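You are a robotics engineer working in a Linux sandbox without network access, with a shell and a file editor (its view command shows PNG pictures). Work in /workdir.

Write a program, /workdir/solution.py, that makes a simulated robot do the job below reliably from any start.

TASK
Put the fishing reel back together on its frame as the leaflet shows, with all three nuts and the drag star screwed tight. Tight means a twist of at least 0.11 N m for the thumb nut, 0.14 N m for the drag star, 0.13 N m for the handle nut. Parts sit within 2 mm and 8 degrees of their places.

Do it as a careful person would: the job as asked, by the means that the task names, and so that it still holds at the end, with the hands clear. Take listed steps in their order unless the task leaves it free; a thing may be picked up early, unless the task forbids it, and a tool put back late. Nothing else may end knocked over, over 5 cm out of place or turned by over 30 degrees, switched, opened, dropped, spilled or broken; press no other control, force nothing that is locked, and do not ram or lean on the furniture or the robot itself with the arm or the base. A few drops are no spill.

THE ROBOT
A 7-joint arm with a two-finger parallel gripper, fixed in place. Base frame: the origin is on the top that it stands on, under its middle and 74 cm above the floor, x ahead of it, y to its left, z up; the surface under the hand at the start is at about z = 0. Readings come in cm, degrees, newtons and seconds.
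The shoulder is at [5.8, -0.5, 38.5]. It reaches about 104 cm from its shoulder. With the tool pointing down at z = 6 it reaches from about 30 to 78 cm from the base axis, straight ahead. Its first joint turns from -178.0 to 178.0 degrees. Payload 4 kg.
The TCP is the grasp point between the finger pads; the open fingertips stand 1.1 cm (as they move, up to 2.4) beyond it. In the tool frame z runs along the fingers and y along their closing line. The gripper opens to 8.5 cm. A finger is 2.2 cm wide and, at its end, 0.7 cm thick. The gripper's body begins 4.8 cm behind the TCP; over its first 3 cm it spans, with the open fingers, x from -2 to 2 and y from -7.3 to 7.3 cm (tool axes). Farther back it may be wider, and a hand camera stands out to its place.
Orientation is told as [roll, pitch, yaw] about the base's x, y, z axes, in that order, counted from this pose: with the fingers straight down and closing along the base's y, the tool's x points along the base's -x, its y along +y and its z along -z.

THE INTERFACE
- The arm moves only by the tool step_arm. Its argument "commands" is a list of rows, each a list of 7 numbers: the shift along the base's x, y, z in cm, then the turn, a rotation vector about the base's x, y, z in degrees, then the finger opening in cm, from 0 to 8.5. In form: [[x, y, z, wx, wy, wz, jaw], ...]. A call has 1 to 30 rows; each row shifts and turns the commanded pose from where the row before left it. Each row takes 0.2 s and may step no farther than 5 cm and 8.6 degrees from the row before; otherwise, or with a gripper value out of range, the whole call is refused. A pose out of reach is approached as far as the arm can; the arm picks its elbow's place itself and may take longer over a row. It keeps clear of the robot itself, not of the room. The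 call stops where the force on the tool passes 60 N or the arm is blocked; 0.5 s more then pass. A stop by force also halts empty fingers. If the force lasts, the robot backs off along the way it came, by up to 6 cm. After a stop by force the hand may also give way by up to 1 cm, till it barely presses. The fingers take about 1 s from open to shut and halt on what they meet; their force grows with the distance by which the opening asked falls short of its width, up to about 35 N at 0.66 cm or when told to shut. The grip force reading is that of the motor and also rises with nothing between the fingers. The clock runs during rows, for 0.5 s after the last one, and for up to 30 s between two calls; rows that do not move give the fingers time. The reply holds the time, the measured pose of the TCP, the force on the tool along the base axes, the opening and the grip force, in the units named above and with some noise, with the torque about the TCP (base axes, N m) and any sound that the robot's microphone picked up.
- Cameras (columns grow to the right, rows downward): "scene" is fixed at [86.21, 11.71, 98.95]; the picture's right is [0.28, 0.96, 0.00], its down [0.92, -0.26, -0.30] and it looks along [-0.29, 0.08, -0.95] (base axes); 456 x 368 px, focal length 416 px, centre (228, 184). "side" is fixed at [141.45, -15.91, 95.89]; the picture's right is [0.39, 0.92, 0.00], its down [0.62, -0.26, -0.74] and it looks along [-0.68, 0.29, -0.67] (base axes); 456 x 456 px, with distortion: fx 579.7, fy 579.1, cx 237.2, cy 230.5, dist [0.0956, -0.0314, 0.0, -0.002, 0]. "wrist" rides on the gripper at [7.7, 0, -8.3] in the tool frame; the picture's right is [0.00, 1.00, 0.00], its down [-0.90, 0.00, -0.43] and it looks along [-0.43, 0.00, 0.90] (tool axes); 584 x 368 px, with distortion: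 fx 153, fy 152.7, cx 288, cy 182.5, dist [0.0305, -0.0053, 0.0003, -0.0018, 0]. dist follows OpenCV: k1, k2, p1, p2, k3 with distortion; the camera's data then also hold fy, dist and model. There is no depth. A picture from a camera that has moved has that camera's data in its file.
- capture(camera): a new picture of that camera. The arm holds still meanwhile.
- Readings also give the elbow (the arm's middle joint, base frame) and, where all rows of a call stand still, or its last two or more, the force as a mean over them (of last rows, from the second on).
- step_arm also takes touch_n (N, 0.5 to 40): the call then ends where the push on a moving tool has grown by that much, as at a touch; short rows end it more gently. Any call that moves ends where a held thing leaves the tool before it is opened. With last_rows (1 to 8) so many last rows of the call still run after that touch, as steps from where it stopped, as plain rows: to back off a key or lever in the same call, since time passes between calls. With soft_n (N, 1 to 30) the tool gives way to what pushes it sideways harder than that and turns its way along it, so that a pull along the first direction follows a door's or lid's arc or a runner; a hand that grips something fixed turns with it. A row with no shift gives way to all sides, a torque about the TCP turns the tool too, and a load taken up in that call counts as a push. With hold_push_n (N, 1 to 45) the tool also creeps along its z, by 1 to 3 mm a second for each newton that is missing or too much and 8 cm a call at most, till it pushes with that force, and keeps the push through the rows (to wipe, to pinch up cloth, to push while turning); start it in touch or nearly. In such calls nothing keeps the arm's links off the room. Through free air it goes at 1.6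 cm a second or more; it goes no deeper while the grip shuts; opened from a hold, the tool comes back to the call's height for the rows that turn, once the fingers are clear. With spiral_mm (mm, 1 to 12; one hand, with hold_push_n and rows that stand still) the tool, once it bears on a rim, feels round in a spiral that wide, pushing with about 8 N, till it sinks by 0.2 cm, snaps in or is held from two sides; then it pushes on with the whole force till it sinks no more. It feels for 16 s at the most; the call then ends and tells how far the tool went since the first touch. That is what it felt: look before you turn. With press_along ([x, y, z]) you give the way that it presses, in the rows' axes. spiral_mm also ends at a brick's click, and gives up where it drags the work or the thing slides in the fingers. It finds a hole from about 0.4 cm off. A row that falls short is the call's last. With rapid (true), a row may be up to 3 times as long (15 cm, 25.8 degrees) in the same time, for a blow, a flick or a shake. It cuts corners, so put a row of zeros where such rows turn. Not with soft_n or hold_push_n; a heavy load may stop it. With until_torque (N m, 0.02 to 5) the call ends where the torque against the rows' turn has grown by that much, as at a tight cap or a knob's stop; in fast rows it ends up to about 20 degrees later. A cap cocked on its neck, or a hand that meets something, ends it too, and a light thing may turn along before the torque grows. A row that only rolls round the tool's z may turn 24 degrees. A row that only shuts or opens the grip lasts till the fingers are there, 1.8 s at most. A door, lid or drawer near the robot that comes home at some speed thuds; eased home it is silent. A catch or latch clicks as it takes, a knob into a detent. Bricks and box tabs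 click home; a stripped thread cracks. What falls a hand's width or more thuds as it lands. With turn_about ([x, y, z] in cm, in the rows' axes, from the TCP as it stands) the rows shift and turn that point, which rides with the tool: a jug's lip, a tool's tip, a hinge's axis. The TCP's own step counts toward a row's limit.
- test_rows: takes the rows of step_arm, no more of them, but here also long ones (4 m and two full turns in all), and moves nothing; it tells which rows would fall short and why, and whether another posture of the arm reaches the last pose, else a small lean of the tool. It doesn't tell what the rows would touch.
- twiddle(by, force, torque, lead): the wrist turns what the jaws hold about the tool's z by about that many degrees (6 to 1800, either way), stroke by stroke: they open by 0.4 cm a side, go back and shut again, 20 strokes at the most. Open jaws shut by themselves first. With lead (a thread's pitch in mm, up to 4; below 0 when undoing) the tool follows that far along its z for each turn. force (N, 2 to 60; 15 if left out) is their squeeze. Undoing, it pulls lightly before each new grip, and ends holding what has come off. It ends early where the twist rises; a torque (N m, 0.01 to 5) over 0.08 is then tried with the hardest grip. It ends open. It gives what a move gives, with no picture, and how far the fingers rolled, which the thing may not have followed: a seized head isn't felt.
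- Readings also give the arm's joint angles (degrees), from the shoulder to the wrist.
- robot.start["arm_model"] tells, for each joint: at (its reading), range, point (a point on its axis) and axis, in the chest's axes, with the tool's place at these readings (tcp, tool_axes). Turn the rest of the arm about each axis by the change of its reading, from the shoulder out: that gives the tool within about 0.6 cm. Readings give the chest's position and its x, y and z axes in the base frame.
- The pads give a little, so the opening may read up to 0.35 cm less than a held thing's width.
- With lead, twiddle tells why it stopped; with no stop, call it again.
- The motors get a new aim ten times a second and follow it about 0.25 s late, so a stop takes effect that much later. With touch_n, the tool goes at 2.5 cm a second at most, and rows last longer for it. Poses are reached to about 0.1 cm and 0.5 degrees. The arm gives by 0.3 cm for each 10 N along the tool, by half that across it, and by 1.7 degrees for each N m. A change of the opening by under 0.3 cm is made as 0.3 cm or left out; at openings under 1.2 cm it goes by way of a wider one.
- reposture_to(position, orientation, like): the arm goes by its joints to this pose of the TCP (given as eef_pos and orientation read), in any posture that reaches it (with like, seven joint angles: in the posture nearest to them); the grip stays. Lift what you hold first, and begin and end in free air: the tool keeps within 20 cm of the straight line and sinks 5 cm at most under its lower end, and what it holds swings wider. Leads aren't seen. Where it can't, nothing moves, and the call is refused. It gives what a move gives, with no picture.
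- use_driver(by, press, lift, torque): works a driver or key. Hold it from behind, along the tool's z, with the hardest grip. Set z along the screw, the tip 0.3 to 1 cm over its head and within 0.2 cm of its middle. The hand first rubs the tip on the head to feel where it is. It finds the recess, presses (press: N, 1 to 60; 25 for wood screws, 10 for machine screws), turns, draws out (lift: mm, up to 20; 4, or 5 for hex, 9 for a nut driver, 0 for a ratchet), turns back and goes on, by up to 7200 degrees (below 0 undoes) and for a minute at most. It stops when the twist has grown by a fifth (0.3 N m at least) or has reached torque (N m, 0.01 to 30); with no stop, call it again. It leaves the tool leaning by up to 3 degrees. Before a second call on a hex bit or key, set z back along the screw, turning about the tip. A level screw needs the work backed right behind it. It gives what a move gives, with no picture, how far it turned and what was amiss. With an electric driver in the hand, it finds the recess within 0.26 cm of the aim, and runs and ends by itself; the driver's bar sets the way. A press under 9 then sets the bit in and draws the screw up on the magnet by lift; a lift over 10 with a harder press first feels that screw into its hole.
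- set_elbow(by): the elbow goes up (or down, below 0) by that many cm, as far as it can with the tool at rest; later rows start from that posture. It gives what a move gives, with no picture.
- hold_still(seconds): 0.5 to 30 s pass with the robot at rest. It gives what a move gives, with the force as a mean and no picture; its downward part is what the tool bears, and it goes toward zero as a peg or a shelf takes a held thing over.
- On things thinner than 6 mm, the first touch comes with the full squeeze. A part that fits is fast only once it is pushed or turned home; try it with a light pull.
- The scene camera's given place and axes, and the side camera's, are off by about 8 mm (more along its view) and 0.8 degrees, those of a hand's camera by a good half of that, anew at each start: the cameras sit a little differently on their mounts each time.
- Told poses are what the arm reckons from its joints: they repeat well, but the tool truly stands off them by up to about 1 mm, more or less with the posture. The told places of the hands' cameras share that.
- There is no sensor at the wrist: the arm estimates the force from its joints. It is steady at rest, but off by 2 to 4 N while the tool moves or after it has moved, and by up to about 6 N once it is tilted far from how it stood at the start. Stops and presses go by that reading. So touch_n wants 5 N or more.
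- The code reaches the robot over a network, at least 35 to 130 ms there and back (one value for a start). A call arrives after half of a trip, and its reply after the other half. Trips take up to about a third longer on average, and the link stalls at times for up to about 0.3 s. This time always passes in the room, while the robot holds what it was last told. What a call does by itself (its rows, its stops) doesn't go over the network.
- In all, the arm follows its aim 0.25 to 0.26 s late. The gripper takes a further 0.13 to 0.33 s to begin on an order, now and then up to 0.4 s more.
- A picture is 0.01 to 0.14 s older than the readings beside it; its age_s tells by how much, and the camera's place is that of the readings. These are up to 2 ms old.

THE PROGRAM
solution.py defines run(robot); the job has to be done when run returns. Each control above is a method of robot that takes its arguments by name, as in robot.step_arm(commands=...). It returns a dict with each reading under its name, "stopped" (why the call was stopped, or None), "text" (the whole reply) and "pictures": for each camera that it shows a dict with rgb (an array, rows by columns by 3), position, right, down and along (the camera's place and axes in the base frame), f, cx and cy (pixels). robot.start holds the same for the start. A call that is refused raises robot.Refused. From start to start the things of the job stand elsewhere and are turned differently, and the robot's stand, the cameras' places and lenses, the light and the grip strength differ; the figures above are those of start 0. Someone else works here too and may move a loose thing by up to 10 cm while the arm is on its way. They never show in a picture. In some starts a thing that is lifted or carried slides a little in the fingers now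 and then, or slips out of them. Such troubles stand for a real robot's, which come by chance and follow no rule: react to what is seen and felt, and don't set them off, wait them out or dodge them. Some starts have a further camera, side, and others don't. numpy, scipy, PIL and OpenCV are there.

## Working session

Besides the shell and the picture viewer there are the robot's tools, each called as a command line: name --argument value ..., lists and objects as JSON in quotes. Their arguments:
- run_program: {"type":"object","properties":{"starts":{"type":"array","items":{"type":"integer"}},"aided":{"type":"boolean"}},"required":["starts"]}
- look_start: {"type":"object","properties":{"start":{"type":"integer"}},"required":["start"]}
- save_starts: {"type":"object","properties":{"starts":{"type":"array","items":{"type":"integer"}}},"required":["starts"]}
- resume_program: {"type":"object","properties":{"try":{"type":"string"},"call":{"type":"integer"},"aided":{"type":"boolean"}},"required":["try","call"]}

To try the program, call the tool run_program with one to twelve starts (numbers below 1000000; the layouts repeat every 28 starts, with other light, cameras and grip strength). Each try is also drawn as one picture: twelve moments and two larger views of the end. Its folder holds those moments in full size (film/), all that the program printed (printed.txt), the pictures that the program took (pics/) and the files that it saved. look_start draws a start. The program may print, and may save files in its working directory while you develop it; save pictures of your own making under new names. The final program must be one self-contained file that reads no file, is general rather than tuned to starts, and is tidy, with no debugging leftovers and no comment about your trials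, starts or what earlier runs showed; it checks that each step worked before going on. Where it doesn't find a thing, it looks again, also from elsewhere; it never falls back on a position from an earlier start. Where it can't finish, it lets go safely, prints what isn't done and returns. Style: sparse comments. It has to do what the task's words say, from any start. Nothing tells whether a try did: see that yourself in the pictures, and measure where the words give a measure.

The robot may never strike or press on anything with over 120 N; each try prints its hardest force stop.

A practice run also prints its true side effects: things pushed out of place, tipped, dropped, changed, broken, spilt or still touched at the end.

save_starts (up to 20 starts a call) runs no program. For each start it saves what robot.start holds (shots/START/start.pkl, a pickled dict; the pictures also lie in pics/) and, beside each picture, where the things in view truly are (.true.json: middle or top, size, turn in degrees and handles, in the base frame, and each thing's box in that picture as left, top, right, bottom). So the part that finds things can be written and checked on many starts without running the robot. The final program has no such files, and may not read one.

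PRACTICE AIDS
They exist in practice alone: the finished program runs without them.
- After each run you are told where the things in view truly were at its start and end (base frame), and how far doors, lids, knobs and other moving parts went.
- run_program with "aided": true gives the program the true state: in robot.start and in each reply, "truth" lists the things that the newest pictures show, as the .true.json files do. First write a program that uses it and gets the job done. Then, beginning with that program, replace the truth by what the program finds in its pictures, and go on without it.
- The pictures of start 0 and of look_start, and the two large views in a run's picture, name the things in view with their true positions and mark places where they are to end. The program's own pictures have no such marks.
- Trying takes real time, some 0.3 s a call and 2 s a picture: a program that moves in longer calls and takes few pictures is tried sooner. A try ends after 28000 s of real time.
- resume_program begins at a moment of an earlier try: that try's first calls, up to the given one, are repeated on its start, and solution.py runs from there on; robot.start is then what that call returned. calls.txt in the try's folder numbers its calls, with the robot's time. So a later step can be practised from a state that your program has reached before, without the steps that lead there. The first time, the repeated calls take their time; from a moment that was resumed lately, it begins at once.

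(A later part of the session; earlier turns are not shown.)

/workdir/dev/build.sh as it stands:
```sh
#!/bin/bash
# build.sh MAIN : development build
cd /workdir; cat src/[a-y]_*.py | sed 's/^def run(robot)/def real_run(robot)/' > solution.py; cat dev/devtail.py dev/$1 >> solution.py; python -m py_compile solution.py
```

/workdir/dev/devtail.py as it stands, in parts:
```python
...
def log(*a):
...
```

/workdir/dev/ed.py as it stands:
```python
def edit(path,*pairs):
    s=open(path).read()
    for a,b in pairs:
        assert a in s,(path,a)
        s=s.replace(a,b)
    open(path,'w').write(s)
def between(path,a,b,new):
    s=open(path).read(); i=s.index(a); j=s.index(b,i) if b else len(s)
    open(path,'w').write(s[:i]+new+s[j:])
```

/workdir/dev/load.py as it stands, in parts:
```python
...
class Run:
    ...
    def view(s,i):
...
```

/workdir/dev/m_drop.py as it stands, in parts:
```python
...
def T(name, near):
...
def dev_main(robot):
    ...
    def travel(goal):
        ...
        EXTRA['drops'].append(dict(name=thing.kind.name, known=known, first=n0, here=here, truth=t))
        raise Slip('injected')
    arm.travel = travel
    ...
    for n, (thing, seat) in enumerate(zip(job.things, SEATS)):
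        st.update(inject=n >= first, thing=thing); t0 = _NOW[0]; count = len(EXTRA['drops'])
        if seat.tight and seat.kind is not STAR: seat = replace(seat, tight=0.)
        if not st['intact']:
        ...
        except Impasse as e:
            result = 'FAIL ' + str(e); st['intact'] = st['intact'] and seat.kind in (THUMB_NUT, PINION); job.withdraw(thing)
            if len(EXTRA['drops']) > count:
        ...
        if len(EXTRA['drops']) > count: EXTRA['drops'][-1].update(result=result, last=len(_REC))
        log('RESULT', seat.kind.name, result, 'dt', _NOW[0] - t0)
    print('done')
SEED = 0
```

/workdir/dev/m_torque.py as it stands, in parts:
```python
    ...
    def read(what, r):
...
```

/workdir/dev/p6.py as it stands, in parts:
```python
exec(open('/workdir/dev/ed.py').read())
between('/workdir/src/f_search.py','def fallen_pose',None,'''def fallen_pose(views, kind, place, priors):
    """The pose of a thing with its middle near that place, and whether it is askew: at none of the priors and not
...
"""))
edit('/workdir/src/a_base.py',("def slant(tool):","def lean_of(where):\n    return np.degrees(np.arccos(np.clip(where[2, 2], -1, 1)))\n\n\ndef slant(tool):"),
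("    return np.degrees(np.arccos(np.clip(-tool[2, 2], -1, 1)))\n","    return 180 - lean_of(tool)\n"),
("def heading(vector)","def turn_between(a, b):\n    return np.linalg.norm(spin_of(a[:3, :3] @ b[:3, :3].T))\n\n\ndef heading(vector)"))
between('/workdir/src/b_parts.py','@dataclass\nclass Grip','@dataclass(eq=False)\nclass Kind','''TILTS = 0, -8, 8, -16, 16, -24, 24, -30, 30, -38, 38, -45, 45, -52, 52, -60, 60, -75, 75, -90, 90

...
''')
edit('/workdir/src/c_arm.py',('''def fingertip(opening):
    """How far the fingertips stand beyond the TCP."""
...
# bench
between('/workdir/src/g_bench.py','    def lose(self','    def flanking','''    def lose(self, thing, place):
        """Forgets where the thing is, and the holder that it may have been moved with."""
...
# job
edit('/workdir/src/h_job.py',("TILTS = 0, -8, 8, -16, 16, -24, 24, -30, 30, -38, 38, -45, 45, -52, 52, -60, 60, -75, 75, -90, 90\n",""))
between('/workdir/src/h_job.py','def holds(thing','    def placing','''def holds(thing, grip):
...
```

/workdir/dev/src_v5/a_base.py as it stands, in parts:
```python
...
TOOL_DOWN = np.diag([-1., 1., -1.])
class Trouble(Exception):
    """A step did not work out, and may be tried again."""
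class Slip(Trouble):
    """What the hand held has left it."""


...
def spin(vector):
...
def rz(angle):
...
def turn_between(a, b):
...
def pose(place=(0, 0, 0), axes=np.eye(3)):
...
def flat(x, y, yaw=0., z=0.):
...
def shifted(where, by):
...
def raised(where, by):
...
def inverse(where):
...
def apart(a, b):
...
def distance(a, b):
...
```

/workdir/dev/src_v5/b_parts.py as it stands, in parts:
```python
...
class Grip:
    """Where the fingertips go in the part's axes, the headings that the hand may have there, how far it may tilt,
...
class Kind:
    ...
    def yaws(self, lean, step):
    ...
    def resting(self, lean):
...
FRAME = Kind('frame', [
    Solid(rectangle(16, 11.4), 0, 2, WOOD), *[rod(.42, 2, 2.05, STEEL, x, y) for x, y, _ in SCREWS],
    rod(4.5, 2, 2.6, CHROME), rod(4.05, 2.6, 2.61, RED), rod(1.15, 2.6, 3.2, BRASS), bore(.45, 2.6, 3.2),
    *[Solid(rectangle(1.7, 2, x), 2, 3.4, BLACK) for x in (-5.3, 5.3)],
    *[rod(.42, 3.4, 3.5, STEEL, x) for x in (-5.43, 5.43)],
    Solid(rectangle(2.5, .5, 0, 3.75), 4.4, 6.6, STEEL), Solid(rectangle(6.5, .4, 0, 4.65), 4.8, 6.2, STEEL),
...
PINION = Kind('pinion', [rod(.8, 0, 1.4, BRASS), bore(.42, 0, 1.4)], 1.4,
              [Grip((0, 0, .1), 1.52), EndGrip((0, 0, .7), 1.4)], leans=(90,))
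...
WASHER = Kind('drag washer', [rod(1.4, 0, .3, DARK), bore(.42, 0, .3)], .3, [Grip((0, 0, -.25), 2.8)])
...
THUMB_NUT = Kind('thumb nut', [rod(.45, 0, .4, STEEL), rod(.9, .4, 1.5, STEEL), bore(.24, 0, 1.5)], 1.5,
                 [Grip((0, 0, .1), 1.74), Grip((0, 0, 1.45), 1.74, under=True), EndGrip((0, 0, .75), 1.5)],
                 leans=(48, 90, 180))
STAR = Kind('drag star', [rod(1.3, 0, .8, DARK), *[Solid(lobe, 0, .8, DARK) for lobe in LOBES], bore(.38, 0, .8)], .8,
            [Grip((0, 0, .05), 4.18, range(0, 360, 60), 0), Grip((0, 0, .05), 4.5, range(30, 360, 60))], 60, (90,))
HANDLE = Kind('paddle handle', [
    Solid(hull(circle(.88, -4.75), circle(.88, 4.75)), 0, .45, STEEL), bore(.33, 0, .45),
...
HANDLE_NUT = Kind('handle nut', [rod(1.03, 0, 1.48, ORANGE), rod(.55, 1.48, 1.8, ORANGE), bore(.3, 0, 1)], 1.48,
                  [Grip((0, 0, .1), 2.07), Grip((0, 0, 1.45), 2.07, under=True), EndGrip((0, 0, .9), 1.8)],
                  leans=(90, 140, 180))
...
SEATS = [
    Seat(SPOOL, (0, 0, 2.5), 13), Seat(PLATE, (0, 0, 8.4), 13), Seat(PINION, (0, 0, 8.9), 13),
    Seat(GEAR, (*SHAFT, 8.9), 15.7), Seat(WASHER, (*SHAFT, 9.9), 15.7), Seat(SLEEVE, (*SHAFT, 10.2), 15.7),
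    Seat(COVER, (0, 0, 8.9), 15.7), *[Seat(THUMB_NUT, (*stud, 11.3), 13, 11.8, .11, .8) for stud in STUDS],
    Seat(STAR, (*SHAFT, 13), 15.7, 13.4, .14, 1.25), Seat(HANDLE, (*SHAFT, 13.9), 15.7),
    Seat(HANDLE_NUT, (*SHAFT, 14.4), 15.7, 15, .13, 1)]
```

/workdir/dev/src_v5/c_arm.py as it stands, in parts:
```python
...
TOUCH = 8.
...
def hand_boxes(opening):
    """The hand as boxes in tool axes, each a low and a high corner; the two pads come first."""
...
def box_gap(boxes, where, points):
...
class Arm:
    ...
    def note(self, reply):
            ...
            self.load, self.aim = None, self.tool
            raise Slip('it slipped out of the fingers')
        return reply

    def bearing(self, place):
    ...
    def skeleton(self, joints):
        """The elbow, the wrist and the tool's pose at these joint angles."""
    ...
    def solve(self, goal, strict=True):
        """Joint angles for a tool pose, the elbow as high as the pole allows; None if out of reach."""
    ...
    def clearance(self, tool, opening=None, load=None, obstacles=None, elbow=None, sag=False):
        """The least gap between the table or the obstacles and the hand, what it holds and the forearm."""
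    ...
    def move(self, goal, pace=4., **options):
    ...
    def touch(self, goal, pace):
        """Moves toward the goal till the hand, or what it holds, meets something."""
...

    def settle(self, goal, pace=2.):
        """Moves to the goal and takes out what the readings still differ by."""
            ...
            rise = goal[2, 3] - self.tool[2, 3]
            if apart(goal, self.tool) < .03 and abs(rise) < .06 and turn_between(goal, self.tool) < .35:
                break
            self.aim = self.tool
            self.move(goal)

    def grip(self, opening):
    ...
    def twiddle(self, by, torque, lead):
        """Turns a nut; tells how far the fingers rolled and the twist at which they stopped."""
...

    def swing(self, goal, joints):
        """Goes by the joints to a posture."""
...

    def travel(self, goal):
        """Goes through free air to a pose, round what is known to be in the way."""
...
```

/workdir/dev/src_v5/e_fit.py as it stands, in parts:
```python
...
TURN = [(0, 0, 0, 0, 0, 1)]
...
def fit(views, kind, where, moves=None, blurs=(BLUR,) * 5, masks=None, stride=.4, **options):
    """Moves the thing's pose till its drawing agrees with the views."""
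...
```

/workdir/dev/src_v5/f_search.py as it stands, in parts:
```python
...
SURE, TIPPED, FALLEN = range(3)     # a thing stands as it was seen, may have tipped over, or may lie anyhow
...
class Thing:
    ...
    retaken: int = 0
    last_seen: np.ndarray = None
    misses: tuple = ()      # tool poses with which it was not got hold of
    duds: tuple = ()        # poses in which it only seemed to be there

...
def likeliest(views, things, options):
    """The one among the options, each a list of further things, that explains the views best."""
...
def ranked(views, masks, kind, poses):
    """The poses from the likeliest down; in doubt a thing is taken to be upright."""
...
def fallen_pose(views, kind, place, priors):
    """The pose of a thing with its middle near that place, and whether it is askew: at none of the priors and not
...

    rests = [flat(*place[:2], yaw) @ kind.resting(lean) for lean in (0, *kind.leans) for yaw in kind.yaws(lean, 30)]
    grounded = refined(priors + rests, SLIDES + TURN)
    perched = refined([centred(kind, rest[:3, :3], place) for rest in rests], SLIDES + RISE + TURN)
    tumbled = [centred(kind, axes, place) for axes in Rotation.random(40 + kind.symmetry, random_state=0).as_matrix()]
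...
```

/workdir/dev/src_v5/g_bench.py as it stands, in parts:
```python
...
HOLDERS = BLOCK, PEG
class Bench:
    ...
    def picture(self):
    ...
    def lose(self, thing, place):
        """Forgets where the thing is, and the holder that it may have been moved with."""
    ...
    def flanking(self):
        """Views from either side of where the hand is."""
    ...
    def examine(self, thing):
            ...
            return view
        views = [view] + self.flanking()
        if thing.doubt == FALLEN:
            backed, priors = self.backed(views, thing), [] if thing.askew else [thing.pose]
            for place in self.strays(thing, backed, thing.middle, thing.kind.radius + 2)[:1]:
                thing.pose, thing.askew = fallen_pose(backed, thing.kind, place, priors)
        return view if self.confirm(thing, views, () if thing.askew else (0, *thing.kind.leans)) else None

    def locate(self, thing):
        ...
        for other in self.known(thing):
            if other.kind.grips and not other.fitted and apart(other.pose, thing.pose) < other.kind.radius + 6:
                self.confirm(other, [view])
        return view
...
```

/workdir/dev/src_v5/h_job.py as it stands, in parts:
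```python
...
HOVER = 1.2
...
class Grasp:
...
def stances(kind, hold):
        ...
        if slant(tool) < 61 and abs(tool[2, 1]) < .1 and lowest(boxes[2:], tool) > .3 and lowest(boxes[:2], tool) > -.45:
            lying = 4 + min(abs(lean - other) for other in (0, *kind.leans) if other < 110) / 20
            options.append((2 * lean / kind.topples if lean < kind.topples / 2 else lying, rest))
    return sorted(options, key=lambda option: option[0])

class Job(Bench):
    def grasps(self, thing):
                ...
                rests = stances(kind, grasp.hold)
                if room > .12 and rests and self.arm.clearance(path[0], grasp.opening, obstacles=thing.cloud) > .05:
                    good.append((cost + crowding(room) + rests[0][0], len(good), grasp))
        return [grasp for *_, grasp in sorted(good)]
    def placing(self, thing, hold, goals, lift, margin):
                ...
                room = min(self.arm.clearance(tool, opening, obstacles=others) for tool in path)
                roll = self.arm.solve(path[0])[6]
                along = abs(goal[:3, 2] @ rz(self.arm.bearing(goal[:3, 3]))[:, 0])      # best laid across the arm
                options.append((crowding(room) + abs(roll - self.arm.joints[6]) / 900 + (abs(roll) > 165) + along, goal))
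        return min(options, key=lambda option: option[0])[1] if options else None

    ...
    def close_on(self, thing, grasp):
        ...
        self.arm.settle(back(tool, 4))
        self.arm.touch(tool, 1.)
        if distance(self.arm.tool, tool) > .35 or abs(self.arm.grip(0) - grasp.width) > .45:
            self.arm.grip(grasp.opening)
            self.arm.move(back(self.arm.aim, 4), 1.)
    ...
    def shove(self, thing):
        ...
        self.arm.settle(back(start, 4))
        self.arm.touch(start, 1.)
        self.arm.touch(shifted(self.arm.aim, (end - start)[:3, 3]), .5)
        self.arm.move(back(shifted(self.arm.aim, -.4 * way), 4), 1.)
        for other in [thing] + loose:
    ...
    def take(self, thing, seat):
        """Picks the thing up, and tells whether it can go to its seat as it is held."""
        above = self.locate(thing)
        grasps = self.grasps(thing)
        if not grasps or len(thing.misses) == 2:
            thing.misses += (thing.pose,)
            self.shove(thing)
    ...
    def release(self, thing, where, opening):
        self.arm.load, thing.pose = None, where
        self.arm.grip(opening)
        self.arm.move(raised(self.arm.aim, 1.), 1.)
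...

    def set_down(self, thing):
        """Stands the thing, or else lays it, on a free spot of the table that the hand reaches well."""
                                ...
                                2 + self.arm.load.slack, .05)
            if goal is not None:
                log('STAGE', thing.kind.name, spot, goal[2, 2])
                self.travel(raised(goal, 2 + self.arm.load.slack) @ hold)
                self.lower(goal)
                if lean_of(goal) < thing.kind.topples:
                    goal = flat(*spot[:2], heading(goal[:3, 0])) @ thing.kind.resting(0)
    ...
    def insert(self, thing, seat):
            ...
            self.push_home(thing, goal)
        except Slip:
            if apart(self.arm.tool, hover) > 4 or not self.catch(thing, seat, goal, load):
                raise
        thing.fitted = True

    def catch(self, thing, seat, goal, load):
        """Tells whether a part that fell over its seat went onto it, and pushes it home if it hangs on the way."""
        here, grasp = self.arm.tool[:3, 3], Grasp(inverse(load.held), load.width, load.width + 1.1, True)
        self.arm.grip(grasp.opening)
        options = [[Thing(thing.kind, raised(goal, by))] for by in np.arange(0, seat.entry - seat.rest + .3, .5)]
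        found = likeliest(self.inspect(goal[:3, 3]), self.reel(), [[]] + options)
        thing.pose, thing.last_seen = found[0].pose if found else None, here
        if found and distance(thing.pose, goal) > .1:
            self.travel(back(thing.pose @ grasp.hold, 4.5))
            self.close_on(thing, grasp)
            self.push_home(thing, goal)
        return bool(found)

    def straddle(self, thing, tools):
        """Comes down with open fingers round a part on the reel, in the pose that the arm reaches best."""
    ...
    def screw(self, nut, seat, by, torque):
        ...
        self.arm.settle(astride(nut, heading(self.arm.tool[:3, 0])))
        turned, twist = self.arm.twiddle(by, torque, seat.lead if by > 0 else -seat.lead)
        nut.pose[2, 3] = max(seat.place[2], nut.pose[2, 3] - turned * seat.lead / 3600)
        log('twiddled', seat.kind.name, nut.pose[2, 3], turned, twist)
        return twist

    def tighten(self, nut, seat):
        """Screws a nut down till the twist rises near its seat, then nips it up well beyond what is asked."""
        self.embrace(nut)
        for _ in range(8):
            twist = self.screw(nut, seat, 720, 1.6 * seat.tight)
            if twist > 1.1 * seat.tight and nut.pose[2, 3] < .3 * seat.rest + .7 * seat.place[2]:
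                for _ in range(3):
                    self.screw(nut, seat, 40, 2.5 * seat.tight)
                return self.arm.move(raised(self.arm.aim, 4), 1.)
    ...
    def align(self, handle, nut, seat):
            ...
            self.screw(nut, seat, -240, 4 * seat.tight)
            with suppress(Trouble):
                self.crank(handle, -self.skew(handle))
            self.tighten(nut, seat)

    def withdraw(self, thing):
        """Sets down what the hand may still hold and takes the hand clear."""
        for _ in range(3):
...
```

View /workdir/pics/m.png

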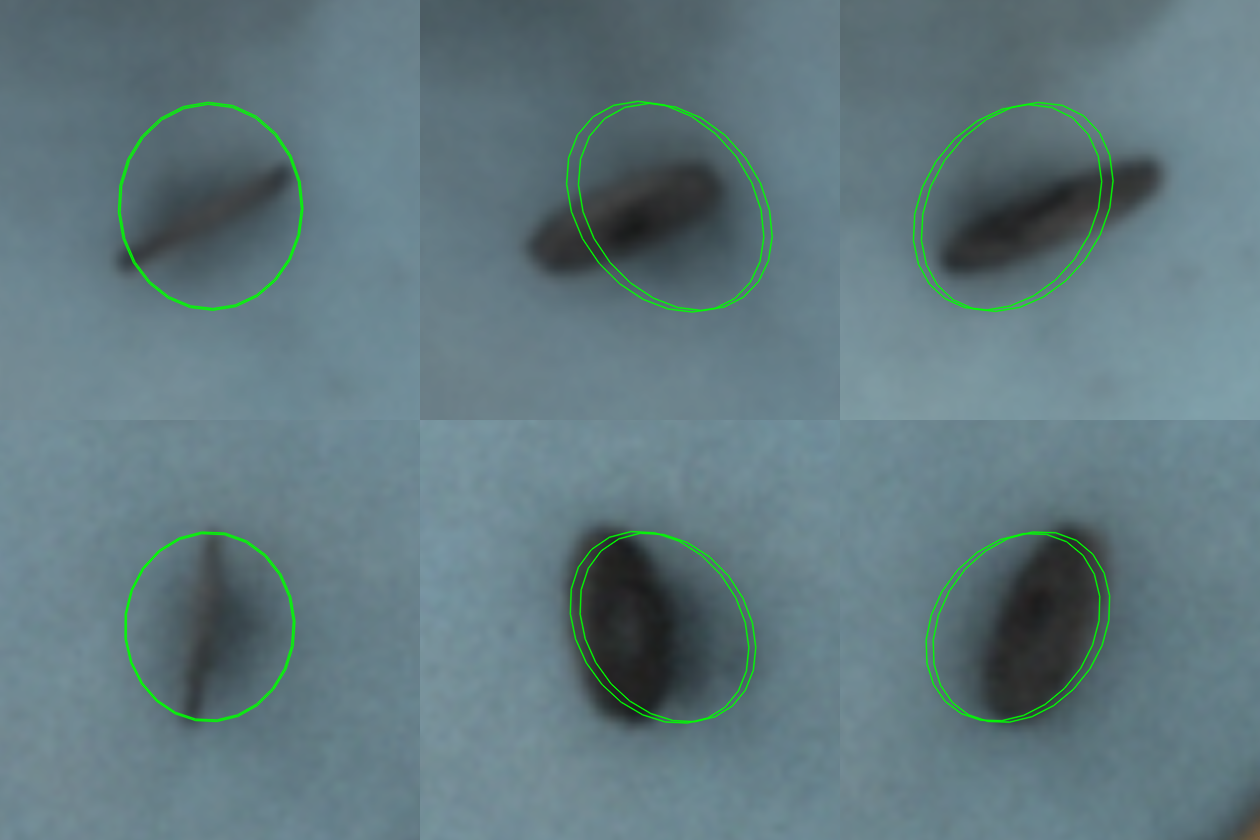

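```bash
cd /workdir; export OMP_NUM_THREADS=1; cat > /tmp/e.py <<'E'
exec(open('/workdir/dev/ed.py').read())
edit('src/a_base.py',('''    """What the hand held has left it."""
''','''    """What the hand held has left it, at the place that is given."""
'''))
edit('src/b_parts.py',
('''            [Grip((0, 0, .05), 4.18, range(0, 360, 60), 0), Grip((0, 0, .05), 4.5, range(30, 360, 60))], 60, (90,))
''','''            [Grip((0, 0, .05), 4.18, range(0, 360, 60), 0), Grip((0, 0, .05), 4.5, range(30, 360, 60)),
             Grip((0, 0, .75), 4.5, range(30, 360, 60), under=True)], 60, (90,))
STAR_OVERTURNED = pose((0, 0, STAR.face), spin((180, 0, 0)))
'''))
edit('src/c_arm.py',
("raise Slip('it slipped out of the fingers')","raise Slip(self.tool[:3, 3])"),
('''    def settle(self, goal, pace=2.):''','''    def approach(self, goal):
        """Feels its way to a pose and tells whether it got there; a stop may be a mere jolt of the force reading."""
        for _ in range(3):
            self.touch(goal, 1.)
            if distance(self.tool, goal) < .35:
                return True
        return False

    def settle(self, goal, pace=2.):'''),
('''            if apart(goal, self.tool) < .03 and abs(rise) < .06 and turn_between(goal, self.tool) < .35:
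                break
''','''            there = apart(goal, self.tool) < .03 and abs(rise) < .06 and turn_between(goal, self.tool) < .35
            if there or np.linalg.norm(self.reply['force']) > 2 * TOUCH:
                break
'''))
between('src/c_arm.py','    def swing(self','    def travel(self','''    def swing(self, goal, joints, splits=3):
        """Goes by the joints to a posture, in shorter legs where the arm finds no way."""
        angles = Rotation.from_matrix(goal[:3, :3] @ TOOL_DOWN).as_euler('xyz', degrees=True)
        try:
            self.note(self.robot.reposture_to(position=goal[:3, 3].tolist(), orientation=angles.tolist(),
                                              like=joints.tolist()))
        except self.robot.Refused:
            if not splits:
                raise Trouble('the arm found no way to its goal')
            middle = (self.joints + joints) / 2
            self.swing(self.skeleton(middle)[2], middle, splits - 1)
            return self.swing(goal, joints, splits - 1)
        self.aim = self.tool if self.reply['stopped'] else goal
        if distance(self.tool, goal) > 1:
            self.move(raised(self.tool, 3), 1.)
            raise Trouble('the arm fell short of its goal')

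''')
edit('src/f_search.py',
('''    last_seen: np.ndarray = None
''','''    last_seen: np.ndarray = None
    facing: tuple = (0, 0, 1)       # where its top pointed when it was let go
'''),
('''    rests = [flat(*place[:2], yaw) @ kind.resting(lean) for lean in (0, *kind.leans) for yaw in kind.yaws(lean, 30)]
''','''    rests = [flat(*place[:2], yaw) @ kind.resting(lean)
             for lean in (0, *(kind.leans or [90])) for yaw in kind.yaws(lean, 30)]
'''))
edit('src/g_bench.py',
('''        views = [view] + self.flanking()
        if thing.doubt == FALLEN:''','''        views, leans = [view] + self.flanking(), () if thing.askew else (0, *thing.kind.leans)
        if thing.doubt == FALLEN:'''),
('''                thing.pose, thing.askew = fallen_pose(backed, thing.kind, place, priors)
        return view if self.confirm(thing, views, () if thing.askew else (0, *thing.kind.leans)) else None
''','''                (thing.pose, thing.askew), leans = fallen_pose(backed, thing.kind, place, priors), ()
        return view if self.confirm(thing, views, leans) else None
'''),
('''            if other.kind.grips and not other.fitted and apart(other.pose, thing.pose) < other.kind.radius + 6:
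''','''            loose = not other.fitted if other.kind.grips else other.kind in HOLDERS and thing.doubt == FALLEN
            if loose and apart(other.pose, thing.pose) < other.kind.radius + 6:
'''))
edit('src/h_job.py',
('''            lying = 4 + min(abs(lean - other) for other in (0, *kind.leans) if other < 110) / 20
''','''            lying = 4 + min(abs(lean - other) for other in (0, *kind.leans) if other < 110) / 20
            lying += 6 * (lean > 180 - kind.topples)
'''),
('''                if room > .12 and rests and self.arm.clearance(path[0], grasp.opening, obstacles=thing.cloud) > .05:
''','''                alone = box_gap(hand_boxes(grasp.width)[:2], path[0], nearby) > .05
                around = self.arm.clearance(path[0], grasp.opening, obstacles=thing.cloud) > .05
                if room > .12 and rests and alone and around:
'''),
('''                roll = self.arm.solve(path[0])[6]
                along = abs(goal[:3, 2] @ rz(self.arm.bearing(goal[:3, 3]))[:, 0])      # best laid across the arm
                options.append((crowding(room) + abs(roll - self.arm.joints[6]) / 900 + (abs(roll) > 165) + along, goal))
''','''                elbow, roll = self.arm.solve(path[0])[[3, 6]]
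                strain = abs(roll - self.arm.joints[6]) / 900 + (abs(roll) > 165) + max(0, elbow - 120) / 10
                along = abs(goal[:3, 2] @ rz(self.arm.bearing(goal[:3, 3]))[:, 0])      # best laid across the arm
                options.append((crowding(room) + strain + along, goal))
'''),
('''        self.arm.touch(tool, 1.)
        if distance(self.arm.tool, tool) > .35 or abs(self.arm.grip(0) - grasp.width) > .45:
''','''        if not self.arm.approach(tool) or abs(self.arm.grip(0) - grasp.width) > .45:
'''),
('''        self.arm.touch(start, 1.)
        self.arm.touch(shifted(self.arm.aim, (end - start)[:3, 3]), .5)
''','''        self.arm.approach(start)
        self.arm.approach(shifted(self.arm.aim, (end - start)[:3, 3]))
'''),
('''        above = self.locate(thing)
''','''        above = self.locate(thing)
        if thing.kind is STAR and thing.pose[:3, 2] @ thing.facing < -.3:       # it looks the same from both sides
            thing.pose = thing.pose @ STAR_OVERTURNED
'''),
('''        self.arm.load, thing.pose = None, where
''','''        self.arm.load, thing.pose, thing.facing = None, where, where[:3, 2]
'''),
('''            if goal is not None:
                log('STAGE', thing.kind.name, spot, goal[2, 2])
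                self.travel(raised(goal, 2 + self.arm.load.slack) @ hold)
                self.lower(goal)
''','''            if goal is not None and self.arrives(raised(goal, 2 + self.arm.load.slack) @ hold):
                log('STAGE', thing.kind.name, spot, goal[2, 2])
                self.lower(goal)
'''),
('''    def set_down(self, thing):''','''    def arrives(self, goal):
        """Travels to a pose if there is a way, and tells whether there was."""
        try:
            self.travel(goal)
        except Slip:
            raise
        except Trouble:
            return False
        return True

    def set_down(self, thing):'''),
('''        thing.fitted = True

''','''        thing.fitted = True
        if thing.kind is STAR and thing.last_seen is not None:
            self.check_way_up(thing, seat)

    def check_way_up(self, star, seat):
        """Takes the star off again if it has slid past its thread, as it does when it is upside down."""
        options = [star], [Thing(STAR, raised(star.pose, seat.place[2] - seat.rest))]
        if likeliest(self.inspect(star.pose[:3, 3]), self.reel(star), options) is options[1]:
            star.pose, width = options[1][0].pose, STAR.grips[0].width
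            self.embrace(star)
            star.pose = star.pose @ STAR_OVERTURNED
            self.close_on(star, Grasp(inverse(star.pose) @ self.arm.aim, width, width + 1, False))
            star.fitted = False
            self.arm.move(raised(self.arm.aim, seat.entry + HOVER - seat.place[2]), .6)

'''),
('''        here, grasp = self.arm.tool[:3, 3], Grasp(inverse(load.held), load.width, load.width + 1.1, True)
''','''        grasp = Grasp(inverse(load.held), load.width, load.width + 1.1, True)
'''),
('''        thing.pose, thing.last_seen = found[0].pose if found else None, here
''','''        thing.pose = found[0].pose if found else None
'''),
('''        self.arm.touch(tool, 1.)

    def embrace''','''        if not self.arm.approach(tool):
            raise Trouble(f'the fingers did not go round the {thing.kind.name}')

    def embrace'''),
('''            except Slip:
                log('SLIP', thing.kind.name, self.arm.tool[:3, 3])
                self.lose(thing, self.arm.tool[:3, 3])
                thing.doubt = FALLEN
''','''            except Slip as slip:
                log('SLIP', thing.kind.name, *slip.args)
                self.lose(thing, *slip.args)
                thing.doubt = FALLEN
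'''),
('''        turned, twist = self.arm.twiddle(by, torque, seat.lead if by > 0 else -seat.lead)
''','''        turned, twist = self.arm.twiddle(by, torque, seat.lead if by > 0 else -seat.lead)
        if self.arm.width < nut.kind.grips[0].width - .6:
            raise Trouble(f'the fingers lost the {nut.kind.name}')
'''),
)
E
cp -r src dev/src_v5b; python /tmp/e.py && grep -h "\. twid" runs/019_*/log.txt runs/026_start{28,32,40}/log.txt | sed -E "s/.*'lead': ([-0-9.]+).* w ([0-9.]+) g.*/\1 \2/" | awk '{k=$1; if(!(k in mn)||$2<mn[k])mn[k]=$2; if($2>mx[k])mx[k]=$2; n[k]++} END{for(k in n)print k,n[k],mn[k],mx[k]}'; grep -h "\. twid.*1.25" runs/019_*/log.txt | sed -E "s/.* w ([0-9.]+) g.*/\1/" | sort -n | tr '\n' ' '
```

```text
0.8 85 2.59 2.79
1.25 44 0.53 6.22
1 33 3.04 3.2
2.64 3.12 6.11 6.14 6.15 6.15 6.15 6.15 6.15 6.15 6.16 6.16 6.16 6.16 6.16 6.16 6.16 6.16 6.16 6.16 6.16 6.16 6.16 6.16 
```

```bash
cd /workdir; export OMP_NUM_THREADS=1; cat > /tmp/e.py <<'E'
exec(open('/workdir/dev/ed.py').read())
edit('src/h_job.py',
('''            self.embrace(nut)
            self.screw(nut, seat, -240, 4 * seat.tight)
            with suppress(Trouble):
                self.crank(handle, -self.skew(handle))
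            self.tighten(nut, seat)
''','''            with suppress(Trouble):
                self.embrace(nut)
                self.screw(nut, seat, -240, 4 * seat.tight)
                self.crank(handle, -self.skew(handle))
            self.complete(nut, seat)
'''))
edit('dev/m_drop.py',("raise Slip('injected')","raise Slip(here)"))
E
python /tmp/e.py; cat > /tmp/a.py <<'E'
exec(open('/workdir/dev/load.py').read())
for name,sets in (('026_start28',((195,),(200,),(219,),(195,200,219))),('026_start42',((142,),(144,),(142,144)))):
    r=Run(name); frame=r.x['frame']
    reel=[Thing(FRAME,frame)]+[Thing(s.kind,frame@pose(s.place)) for s in SEATS[:7]]+[Thing(s.kind,frame@flat(*s.place[:2],0,s.rest)) for s in SEATS[7:9]]
    for idx in sets:
        views=[r.view(i) for i in idx]; t=[t for t in views[0].truth if t['name']=='drag star'][0]
        p=frame@pose(SEATS[9].place); g=[fit(views,STAR,p@flat(0,0,y),TURN) for y in (0,15,30,45)]; p=ranked(views,[v.clear for v in views],STAR,g)[0]
        print(name,idx,[np.round(v.place-p[:3,3]) for v in views]); likeliest(views,reel,[[Thing(STAR,raised(p,z))] for z in (-.2,0,.1,.2,.4,.6)])
    del r
E
python /tmp/a.py
```

```text
026_start28 (195,) [array([-0., -1., 16.])]
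likeliest [-25.203 -13.228  -6.678  -3.336   0.     -7.172]
026_start28 (200,) [array([-7., -1., 14.])]
likeliest [ -93.828    0.     -23.336  -72.044 -211.452 -388.941]
026_start28 (219,) [array([ 4.,  0., 14.])]
likeliest [ -52.993    0.      -2.268  -22.536 -109.718 -200.49 ]
026_start28 (195, 200, 219) [array([-0., -1., 16.]), array([-7., -1., 14.]), array([ 4.,  0., 14.])]
likeliest [-160.675    0.     -15.714  -94.283 -300.72  -582.848]
026_start42 (142,) [array([-1.,  9., 14.])]
likeliest [   0.     -29.386  -60.109 -102.234 -219.976 -360.343]
026_start42 (144,) [array([ 8., -3., 14.])]
likeliest [-171.669  -66.271  -20.993    0.     -40.501 -141.737]
026_start42 (142, 144) [array([-1.,  9., 14.]), array([ 8., -3., 14.])]
likeliest [ -56.521   -4.897    0.     -28.554 -194.172 -441.539]
```

```bash
cd /workdir; export OMP_NUM_THREADS=1; python - <<'E'
s=open('dev/m_drop.py').read()
s=s.replace("st.update(inject=n >= first, thing=thing)","st.update(inject=seat.kind in (WASHER, THUMB_NUT, HANDLE_NUT, PINION), thing=thing)")
s=s.replace("        if seat.tight and seat.kind is not STAR:","""        if seat.kind is STAR:
            thing.last_seen = thing.middle
            if int(job.frame[1, 3] * 1000) % 4: thing.facing = (0, 0, -1); log('FORCED FLIP')
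        if seat.tight and seat.kind is not STAR:""")
s=s.replace("        log('RESULT', seat.kind.name","        if seat.kind is STAR: job.picture(); log('STAR END', T('drag star', job.frame[:3, 3]))\n        log('RESULT', seat.kind.name")
s=s.replace("st['intact'] and seat.kind in (THUMB_NUT, PINION)","st['intact'] and seat.kind in (THUMB_NUT, PINION, WASHER)")
s=s.replace("SEED = 0","SEED = 1")
open('dev/m_drop2.py','w').write(s)
E
rm -f runs/026_*/rec.pkl.bak; dev/build.sh m_drop2.py; df -h /workdir | tail -1
```

```text
/dev/vda        252G  5.9G   76G   8% /
```

run_program --starts '[29,31,33,35,37,39,41,43]' --aided true

```text
start 29: the program ran to its end; ended at 2181 s after 1017 calls; force stops 1, the hardest at 60 N; side effects: none; picture: runs/027_start29/film.png
truly, at the start (base frame, cm): line spool middle [44.7, 31.0, 4.1], turned -170.0 degrees; bridge plate middle [52.5, 60.1, 3.7], turned -137.0 degrees; pinion middle [17.6, 41.7, 0.7], turned 156.0 degrees; main gear middle [36.1, 63.7, 0.5], turned 85.0 degrees; drag washer middle [34.6, 53.3, 1.7], turned -68.0 degrees; drag sleeve middle [20.8, 26.4, 1.4], turned -158.0 degrees; side cover middle [29.8, 2.7, 1.9], turned -124.0 degrees; paddle handle middle [45.3, -10.4, 1.6], turned 53.0 degrees; thumb nut middle [20.8, 33.6, 0.8], turned -112.0 degrees; thumb nut middle [36.6, -9.4, 0.8], turned 126.0 degrees; drag star middle [18.1, 9.1, 0.5], turned -4.0 degrees; handle nut middle [33.2, 13.0, 0.9], turned 85.0 degrees; spool block middle [42.0, 44.0, 0.7], turned -90.0 degrees; washer peg middle [34.6, 53.3, 1.1], turned -68.0 degrees
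truly, at the end (base frame, cm): line spool middle [34.0, 24.9, 6.6], turned -140.0 degrees; bridge plate middle [33.6, 24.9, 12.1], turned -89.0 degrees; pinion middle [34.0, 25.0, 9.6], turned -170.0 degrees; main gear middle [31.3, 24.9, 9.4], turned 28.0 degrees; drag washer middle [31.3, 24.9, 10.1], turned 68.0 degrees; drag sleeve middle [31.3, 24.9, 11.6], turned -164.0 degrees; side cover middle [33.6, 25.0, 10.8], turned -90.0 degrees; paddle handle middle [52.1, -17.0, 1.6], turned 45.0 degrees; thumb nut middle [34.6, 28.5, 12.5], turned 36.0 degrees; thumb nut middle [34.6, 21.4, 12.5], turned -28.0 degrees; drag star middle [29.4, 38.2, 0.5], turned -69.0 degrees; handle nut middle [-7.9, 17.0, 1.0], turned 70.0 degrees; washer peg middle [34.6, 53.4, 1.1], turned -69.0 degrees
done

start 31: the program ran to its end; ended at 1880 s after 792 calls; force stops 0; side effects: none; picture: runs/027_start31/film.png
truly, at the start (base frame, cm): line spool middle [46.2, 44.8, 4.1], turned -29.0 degrees; bridge plate middle [84.4, 20.5, 3.7], turned -100.0 degrees; pinion middle [27.0, 23.1, 0.7], turned -65.0 degrees; main gear middle [62.3, 55.2, 0.5], turned 37.0 degrees; drag washer middle [78.2, 50.0, 1.7], turned 163.0 degrees; drag sleeve middle [35.5, 47.9, 1.4], turned -134.0 degrees; side cover middle [0.4, 35.8, 1.9], turned -155.0 degrees; paddle handle middle [25.2, 60.8, 1.6], turned -73.0 degrees; thumb nut middle [32.8, 32.7, 0.8], turned 166.0 degrees; thumb nut middle [34.2, 55.7, 0.8], turned -78.0 degrees; drag star middle [28.0, 45.4, 0.5], turned -156.0 degrees; handle nut middle [54.5, 36.0, 0.9], turned -84.0 degrees
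truly, at the end (base frame, cm): line spool middle [45.0, 36.0, 6.6], turned -89.0 degrees; bridge plate middle [45.0, 36.4, 12.1], turned 179.0 degrees; pinion middle [45.0, 36.0, 9.6], turned 130.0 degrees; main gear middle [45.0, 38.7, 9.4], turned 82.0 degrees; drag washer middle [45.0, 38.7, 10.1], turned -159.0 degrees; drag sleeve middle [45.0, 38.6, 11.6], turned -138.0 degrees; side cover middle [45.0, 36.4, 10.8], turned 180.0 degrees; paddle handle middle [45.0, 38.6, 15.5], turned 180.0 degrees; thumb nut middle [48.5, 35.4, 12.5], turned 172.0 degrees; thumb nut middle [41.4, 35.4, 12.5], turned -139.0 degrees; drag star middle [45.0, 38.7, 13.5], turned 135.0 degrees; handle nut middle [45.0, 38.7, 15.9], turned 20.0 degrees; spool block middle [64.0, 28.0, 0.7], turned -180.0 degrees; leaflet middle [44.5, 4.2, 13.3], turned -179.0 degrees; washer peg middle [78.2, 50.0, 1.1], turned 163.0 degrees
done

start 33: the program ran to its end; ended at 2623 s after 1072 calls; force stops 1, the hardest at 60 N; side effects: none; picture: runs/027_start33/film.png
truly, at the start (base frame, cm): line spool middle [34.0, 28.1, 4.1], turned -169.0 degrees; bridge plate middle [12.1, 47.1, 3.7], turned -145.0 degrees; pinion middle [47.4, 11.9, 0.7], turned 135.0 degrees; main gear middle [39.0, 16.9, 0.5], turned -32.0 degrees; drag washer middle [17.8, 28.2, 1.7], turned 9.0 degrees; drag sleeve middle [69.3, 20.1, 1.4], turned 24.0 degrees; side cover middle [56.0, 39.0, 1.9], turned -76.0 degrees; paddle handle middle [80.4, 43.4, 1.6], turned 44.0 degrees; thumb nut middle [65.6, 35.5, 0.8], turned 107.0 degrees; thumb nut middle [54.4, 19.2, 0.8], turned 174.0 degrees; drag star middle [83.2, 25.9, 0.5], turned 149.0 degrees; handle nut middle [73.9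, 32.1, 0.9], turned 53.0 degrees
truly, at the end (base frame, cm): line spool middle [45.0, 29.0, 6.6], turned 162.0 degrees; bridge plate middle [45.0, 28.6, 12.1], turned -1.0 degrees; pinion middle [45.0, 29.0, 9.6], turned -144.0 degrees; main gear middle [45.0, 26.3, 9.4], turned 27.0 degrees; drag washer middle [40.1, 26.1, 2.2], turned -118.0 degrees; drag sleeve middle [45.0, 26.3, 11.3], turned 39.0 degrees; side cover middle [45.0, 28.6, 10.8], turned -1.0 degrees; paddle handle middle [60.0, 14.0, 1.6], turned -15.0 degrees; thumb nut middle [48.6, 29.6, 12.5], turned 81.0 degrees; thumb nut middle [41.5, 29.6, 12.5], turned 124.0 degrees; drag star middle [56.8, 18.0, 0.5], turned -74.0 degrees; handle nut middle [57.0, 5.1, 0.9], turned 51.0 degrees; spool block middle [26.0, 37.0, 0.7], turned 0.0 degrees; washer peg middle [17.8, 28.2, 1.1], turned 9.0 degrees
done

start 35: the program ran to its end; ended at 1478 s after 633 calls; force stops 0; side effects: none; picture: runs/027_start35/film.png
truly, at the start (base frame, cm): line spool middle [29.1, 28.0, 4.1], turned -128.0 degrees; bridge plate middle [33.4, 46.5, 3.7], turned -147.0 degrees; pinion middle [38.5, 15.8, 0.7], turned 26.0 degrees; main gear middle [15.6, 50.6, 0.5], turned 110.0 degrees; drag washer middle [11.1, 29.4, 1.7], turned 2.0 degrees; drag sleeve middle [17.4, 29.6, 1.4], turned -27.0 degrees; side cover middle [77.6, 37.1, 1.9], turned 144.0 degrees; paddle handle middle [77.9, 16.6, 1.6], turned -99.0 degrees; thumb nut middle [30.4, 35.4, 0.8], turned -34.0 degrees; thumb nut middle [50.5, 9.9, 0.8], turned 106.0 degrees; drag star middle [61.0, 38.6, 0.5], turned 108.0 degrees; handle nut middle [47.0, 50.7, 0.9], turned 134.0 degrees; spool block middle [21.0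, 42.0, 0.7], turned 0.0 degrees; washer peg middle [11.1, 29.4, 1.1], turned 2.0 degrees; leaflet middle [33.0, 66.4, 13.3], turned -3.0 degrees
truly, at the end (base frame, cm): line spool middle [40.0, 33.9, 6.6], turned -157.0 degrees; bridge plate middle [40.0, 33.7, 12.1], turned 0.0 degrees; pinion middle [40.0, 34.0, 9.6], turned 64.0 degrees; main gear middle [40.0, 31.3, 9.4], turned 126.0 degrees; drag washer middle [39.9, 31.3, 10.1], turned 23.0 degrees; drag sleeve middle [39.9, 31.4, 11.6], turned -52.0 degrees; side cover middle [40.0, 33.7, 10.8], turned 0.0 degrees; paddle handle middle [39.9, 31.4, 15.5], turned 1.0 degrees; thumb nut middle [43.6, 34.6, 12.5], turned 150.0 degrees; thumb nut middle [36.5, 34.6, 12.5], turned 0.0 degrees; drag star middle [39.9, 31.3, 13.5], turned -45.0 degrees; handle nut middle [39.9, 31.3, 15.9], turned 155.0 degrees; spool block middle [21.0, 42.0, 0.7], turned 0.0 degrees; washer peg middle [11.1, 29.4, 1.1], turned 2.0 degrees; leaflet middle [33.1, 66.5, 13.3], turned -3.0 degrees
done

start 37: the program ran to its end; ended at 1520 s after 656 calls; force stops 0; side effects: none; picture: runs/027_start37/film.png
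truly, at the start (base frame, cm): line spool middle [75.1, 15.0, 4.1], turned -139.0 degrees; bridge plate middle [44.9, 15.9, 3.7], turned 36.0 degrees; pinion middle [62.2, 21.5, 0.7], turned 28.0 degrees; main gear middle [55.7, -11.6, 0.5], turned -170.0 degrees; drag washer middle [41.5, -11.4, 1.7], turned 59.0 degrees; drag sleeve middle [71.1, 22.5, 1.4], turned 5.0 degrees; side cover middle [69.6, 6.0, 1.9], turned -58.0 degrees; paddle handle middle [80.7, 35.5, 1.6], turned -130.0 degrees; thumb nut middle [76.1, 38.9, 0.8], turned -98.0 degrees; thumb nut middle [63.9, 25.6, 0.8], turned 70.0 degrees; drag star middle [70.0, 36.5, 0.5], turned -152.0 degrees; handle nut middle [77.2, 0.4, 0.9], turned -113.0 degrees; washer peg middle [41.5, -11.4, 1.1], turned 59.0 degrees
truly, at the end (base frame, cm): line spool middle [57.2, 13.5, 6.6], turned -125.0 degrees; bridge plate middle [57.5, 13.2, 12.1], turned 45.0 degrees; pinion middle [57.2, 13.5, 9.6], turned -95.0 degrees; main gear middle [59.1, 11.5, 9.4], turned 160.0 degrees; drag washer middle [59.1, 11.5, 10.1], turned 170.0 degrees; drag sleeve middle [59.0, 11.6, 11.6], turned -3.0 degrees; side cover middle [57.5, 13.2, 10.8], turned 45.0 degrees; paddle handle middle [59.0, 11.6, 15.5], turned -134.0 degrees; thumb nut middle [59.4, 16.4, 12.5], turned -48.0 degrees; thumb nut middle [54.3, 11.4, 12.1], turned 88.0 degrees; drag star middle [59.1, 11.6, 13.5], turned -151.0 degrees; handle nut middle [59.1, 11.5, 15.9], turned -94.0 degrees; spool block middle [38.2, 5.7, 0.7], turned 45.0 degrees; leaflet middle [36.2, 31.7, 13.3], turned 45.0 degrees; washer peg middle [41.5, -11.4, 1.1], turned 59.0 degrees
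done

start 39: the program ran to its end; ended at 2208 s after 1071 calls; force stops 0; side effects: none; picture: runs/027_start39/film.png
truly, at the start (base frame, cm): line spool middle [29.0, 12.6, 4.1], turned -3.0 degrees; bridge plate middle [19.4, 38.9, 3.7], turned -57.0 degrees; pinion middle [74.9, 33.8, 0.7], turned -44.0 degrees; main gear middle [49.7, 18.6, 0.5], turned -2.0 degrees; drag washer middle [30.9, 25.0, 1.7], turned -9.0 degrees; drag sleeve middle [67.2, 8.1, 1.4], turned 99.0 degrees; side cover middle [62.9, 42.5, 1.9], turned -43.0 degrees; paddle handle middle [94.6, 22.4, 1.6], turned -150.0 degrees; thumb nut middle [58.1, 21.3, 0.8], turned -41.0 degrees; thumb nut middle [64.6, 25.1, 0.8], turned -165.0 degrees; drag star middle [92.9, 41.1, 0.5], turned 104.0 degrees; handle nut middle [48.2, 37.6, 0.9], turned -123.0 degrees; spool block middle [36.0, 37.0, 0.7], turned 0.0 degrees; washer peg middle [30.9, 25.0, 1.1], turned -9.0 degrees; leaflet middle [50.7, 62.5, 13.3], turned -3.0 degrees
truly, at the end (base frame, cm): line spool middle [55.0, 29.0, 6.6], turned -18.0 degrees; bridge plate middle [55.0, 28.7, 12.1], turned 0.0 degrees; pinion middle [55.0, 29.0, 9.6], turned -65.0 degrees; main gear middle [55.0, 26.4, 9.4], turned 74.0 degrees; drag washer middle [55.1, 26.3, 10.1], turned 76.0 degrees; drag sleeve middle [55.0, 26.4, 11.6], turned 113.0 degrees; side cover middle [55.0, 28.6, 10.8], turned -1.0 degrees; paddle handle middle [58.1, 11.2, 1.6], turned 150.0 degrees; thumb nut middle [51.4, 29.6, 12.5], turned -88.0 degrees; thumb nut middle [58.6, 29.6, 12.5], turned 61.0 degrees; drag star middle [57.9, 15.5, 0.5], turned -63.0 degrees; handle nut middle [52.9, 26.9, 12.2], turned -110.0 degrees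; spool block middle [36.0, 37.0, 0.7], turned 0.0 degrees; washer peg middle [30.9, 25.0, 1.1], turned -9.0 degrees; leaflet middle [50.7, 62.5, 13.3], turned -3.0 degrees
done

start 41: the program ran to its end; ended at 1659 s after 743 calls; force stops 0; side effects: none; picture: runs/027_start41/film.png
truly, at the start (base frame, cm): line spool middle [37.4, 42.8, 4.1], turned -70.0 degrees; bridge plate middle [-0.7, 37.2, 3.7], turned 79.0 degrees; pinion middle [29.8, 18.9, 0.7], turned -57.0 degrees; main gear middle [28.8, 41.7, 0.5], turned 137.0 degrees; drag washer middle [16.8, 34.7, 1.7], turned -1.0 degrees; drag sleeve middle [72.9, 38.7, 1.4], turned -50.0 degrees; side cover middle [59.8, 39.5, 1.9], turned 7.0 degrees; paddle handle middle [61.4, 9.2, 1.6], turned 68.0 degrees; thumb nut middle [44.1, 22.7, 0.8], turned 89.0 degrees; thumb nut middle [52.6, 26.0, 0.8], turned -100.0 degrees; drag star middle [67.2, 19.1, 0.5], turned -174.0 degrees; handle nut middle [32.8, 26.5, 0.9], turned -169.0 degrees; spool block middle [21.0, 42.0, 0.7], turned 0.0 degrees; washer peg middle [16.8, 34.7, 1.1], turned -1.0 degrees
truly, at the end (base frame, cm): line spool middle [40.0, 33.9, 6.6], turned -115.0 degrees; bridge plate middle [39.9, 33.6, 12.1], turned 0.0 degrees; pinion middle [40.0, 33.9, 9.6], turned -161.0 degrees; main gear middle [39.9, 31.2, 9.4], turned 137.0 degrees; drag washer middle [40.0, 31.2, 10.1], turned 170.0 degrees; drag sleeve middle [40.0, 31.2, 11.6], turned -19.0 degrees; side cover middle [40.0, 33.6, 10.8], turned 0.0 degrees; paddle handle middle [39.9, 31.2, 15.5], turned -180.0 degrees; thumb nut middle [38.2, 35.2, 12.2], turned -79.0 degrees; thumb nut middle [43.6, 34.6, 12.5], turned -119.0 degrees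; drag star middle [39.9, 31.2, 13.5], turned -165.0 degrees; handle nut middle [39.9, 31.2, 15.9], turned -152.0 degrees; spool block middle [21.0, 42.0, 0.7], turned 0.0 degrees; washer peg middle [16.9, 34.7, 1.1], turned -1.0 degrees; leaflet middle [49.5, 64.6, 13.3], turned 3.0 degrees
done

start 43: the program ran to its end; ended at 1265 s after 577 calls; force stops 0; side effects: none; picture: runs/027_start43/film.png
truly, at the start (base frame, cm): line spool middle [53.6, 35.3, 4.1], turned 89.0 degrees; bridge plate middle [15.3, 34.4, 3.7], turned -152.0 degrees; pinion middle [39.4, 40.0, 0.7], turned -158.0 degrees; main gear middle [38.9, 32.6, 0.5], turned 170.0 degrees; drag washer middle [13.7, 22.4, 1.7], turned 15.0 degrees; drag sleeve middle [84.6, 21.5, 1.4], turned 45.0 degrees; side cover middle [57.0, -1.1, 1.9], turned 72.0 degrees; paddle handle middle [72.2, 6.5, 1.6], turned -140.0 degrees; thumb nut middle [48.6, 7.5, 0.8], turned 32.0 degrees; thumb nut middle [46.0, 35.6, 0.8], turned 12.0 degrees; drag star middle [71.2, 31.3, 0.5], turned -96.0 degrees; handle nut middle [29.8, 14.8, 0.9], turned 17.0 degrees
truly, at the end (base frame, cm): line spool middle [50.0, 24.0, 6.6], turned 75.0 degrees; bridge plate middle [49.9, 23.6, 12.1], turned -1.0 degrees; pinion middle [50.0, 24.0, 9.6], turned -158.0 degrees; main gear middle [49.9, 21.3, 9.4], turned -135.0 degrees; drag washer middle [49.9, 21.3, 10.1], turned -27.0 degrees; drag sleeve middle [49.9, 21.3, 11.6], turned 5.0 degrees; side cover middle [49.9, 23.6, 10.8], turned -1.0 degrees; paddle handle middle [49.8, 21.3, 15.5], turned -180.0 degrees; thumb nut middle [46.5, 24.6, 12.5], turned 136.0 degrees; thumb nut middle [53.5, 24.6, 12.1], turned 111.0 degrees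; drag star middle [49.9, 21.3, 13.5], turned 178.0 degrees; handle nut middle [49.9, 21.3, 15.9], turned -6.0 degrees; spool block middle [31.0, 32.0, 0.7], turned 0.0 degrees; leaflet middle [49.5, 55.4, 13.3], turned 5.0 degrees; washer peg middle [13.7, 22.4, 1.1], turned 15.0 degrees
done
```

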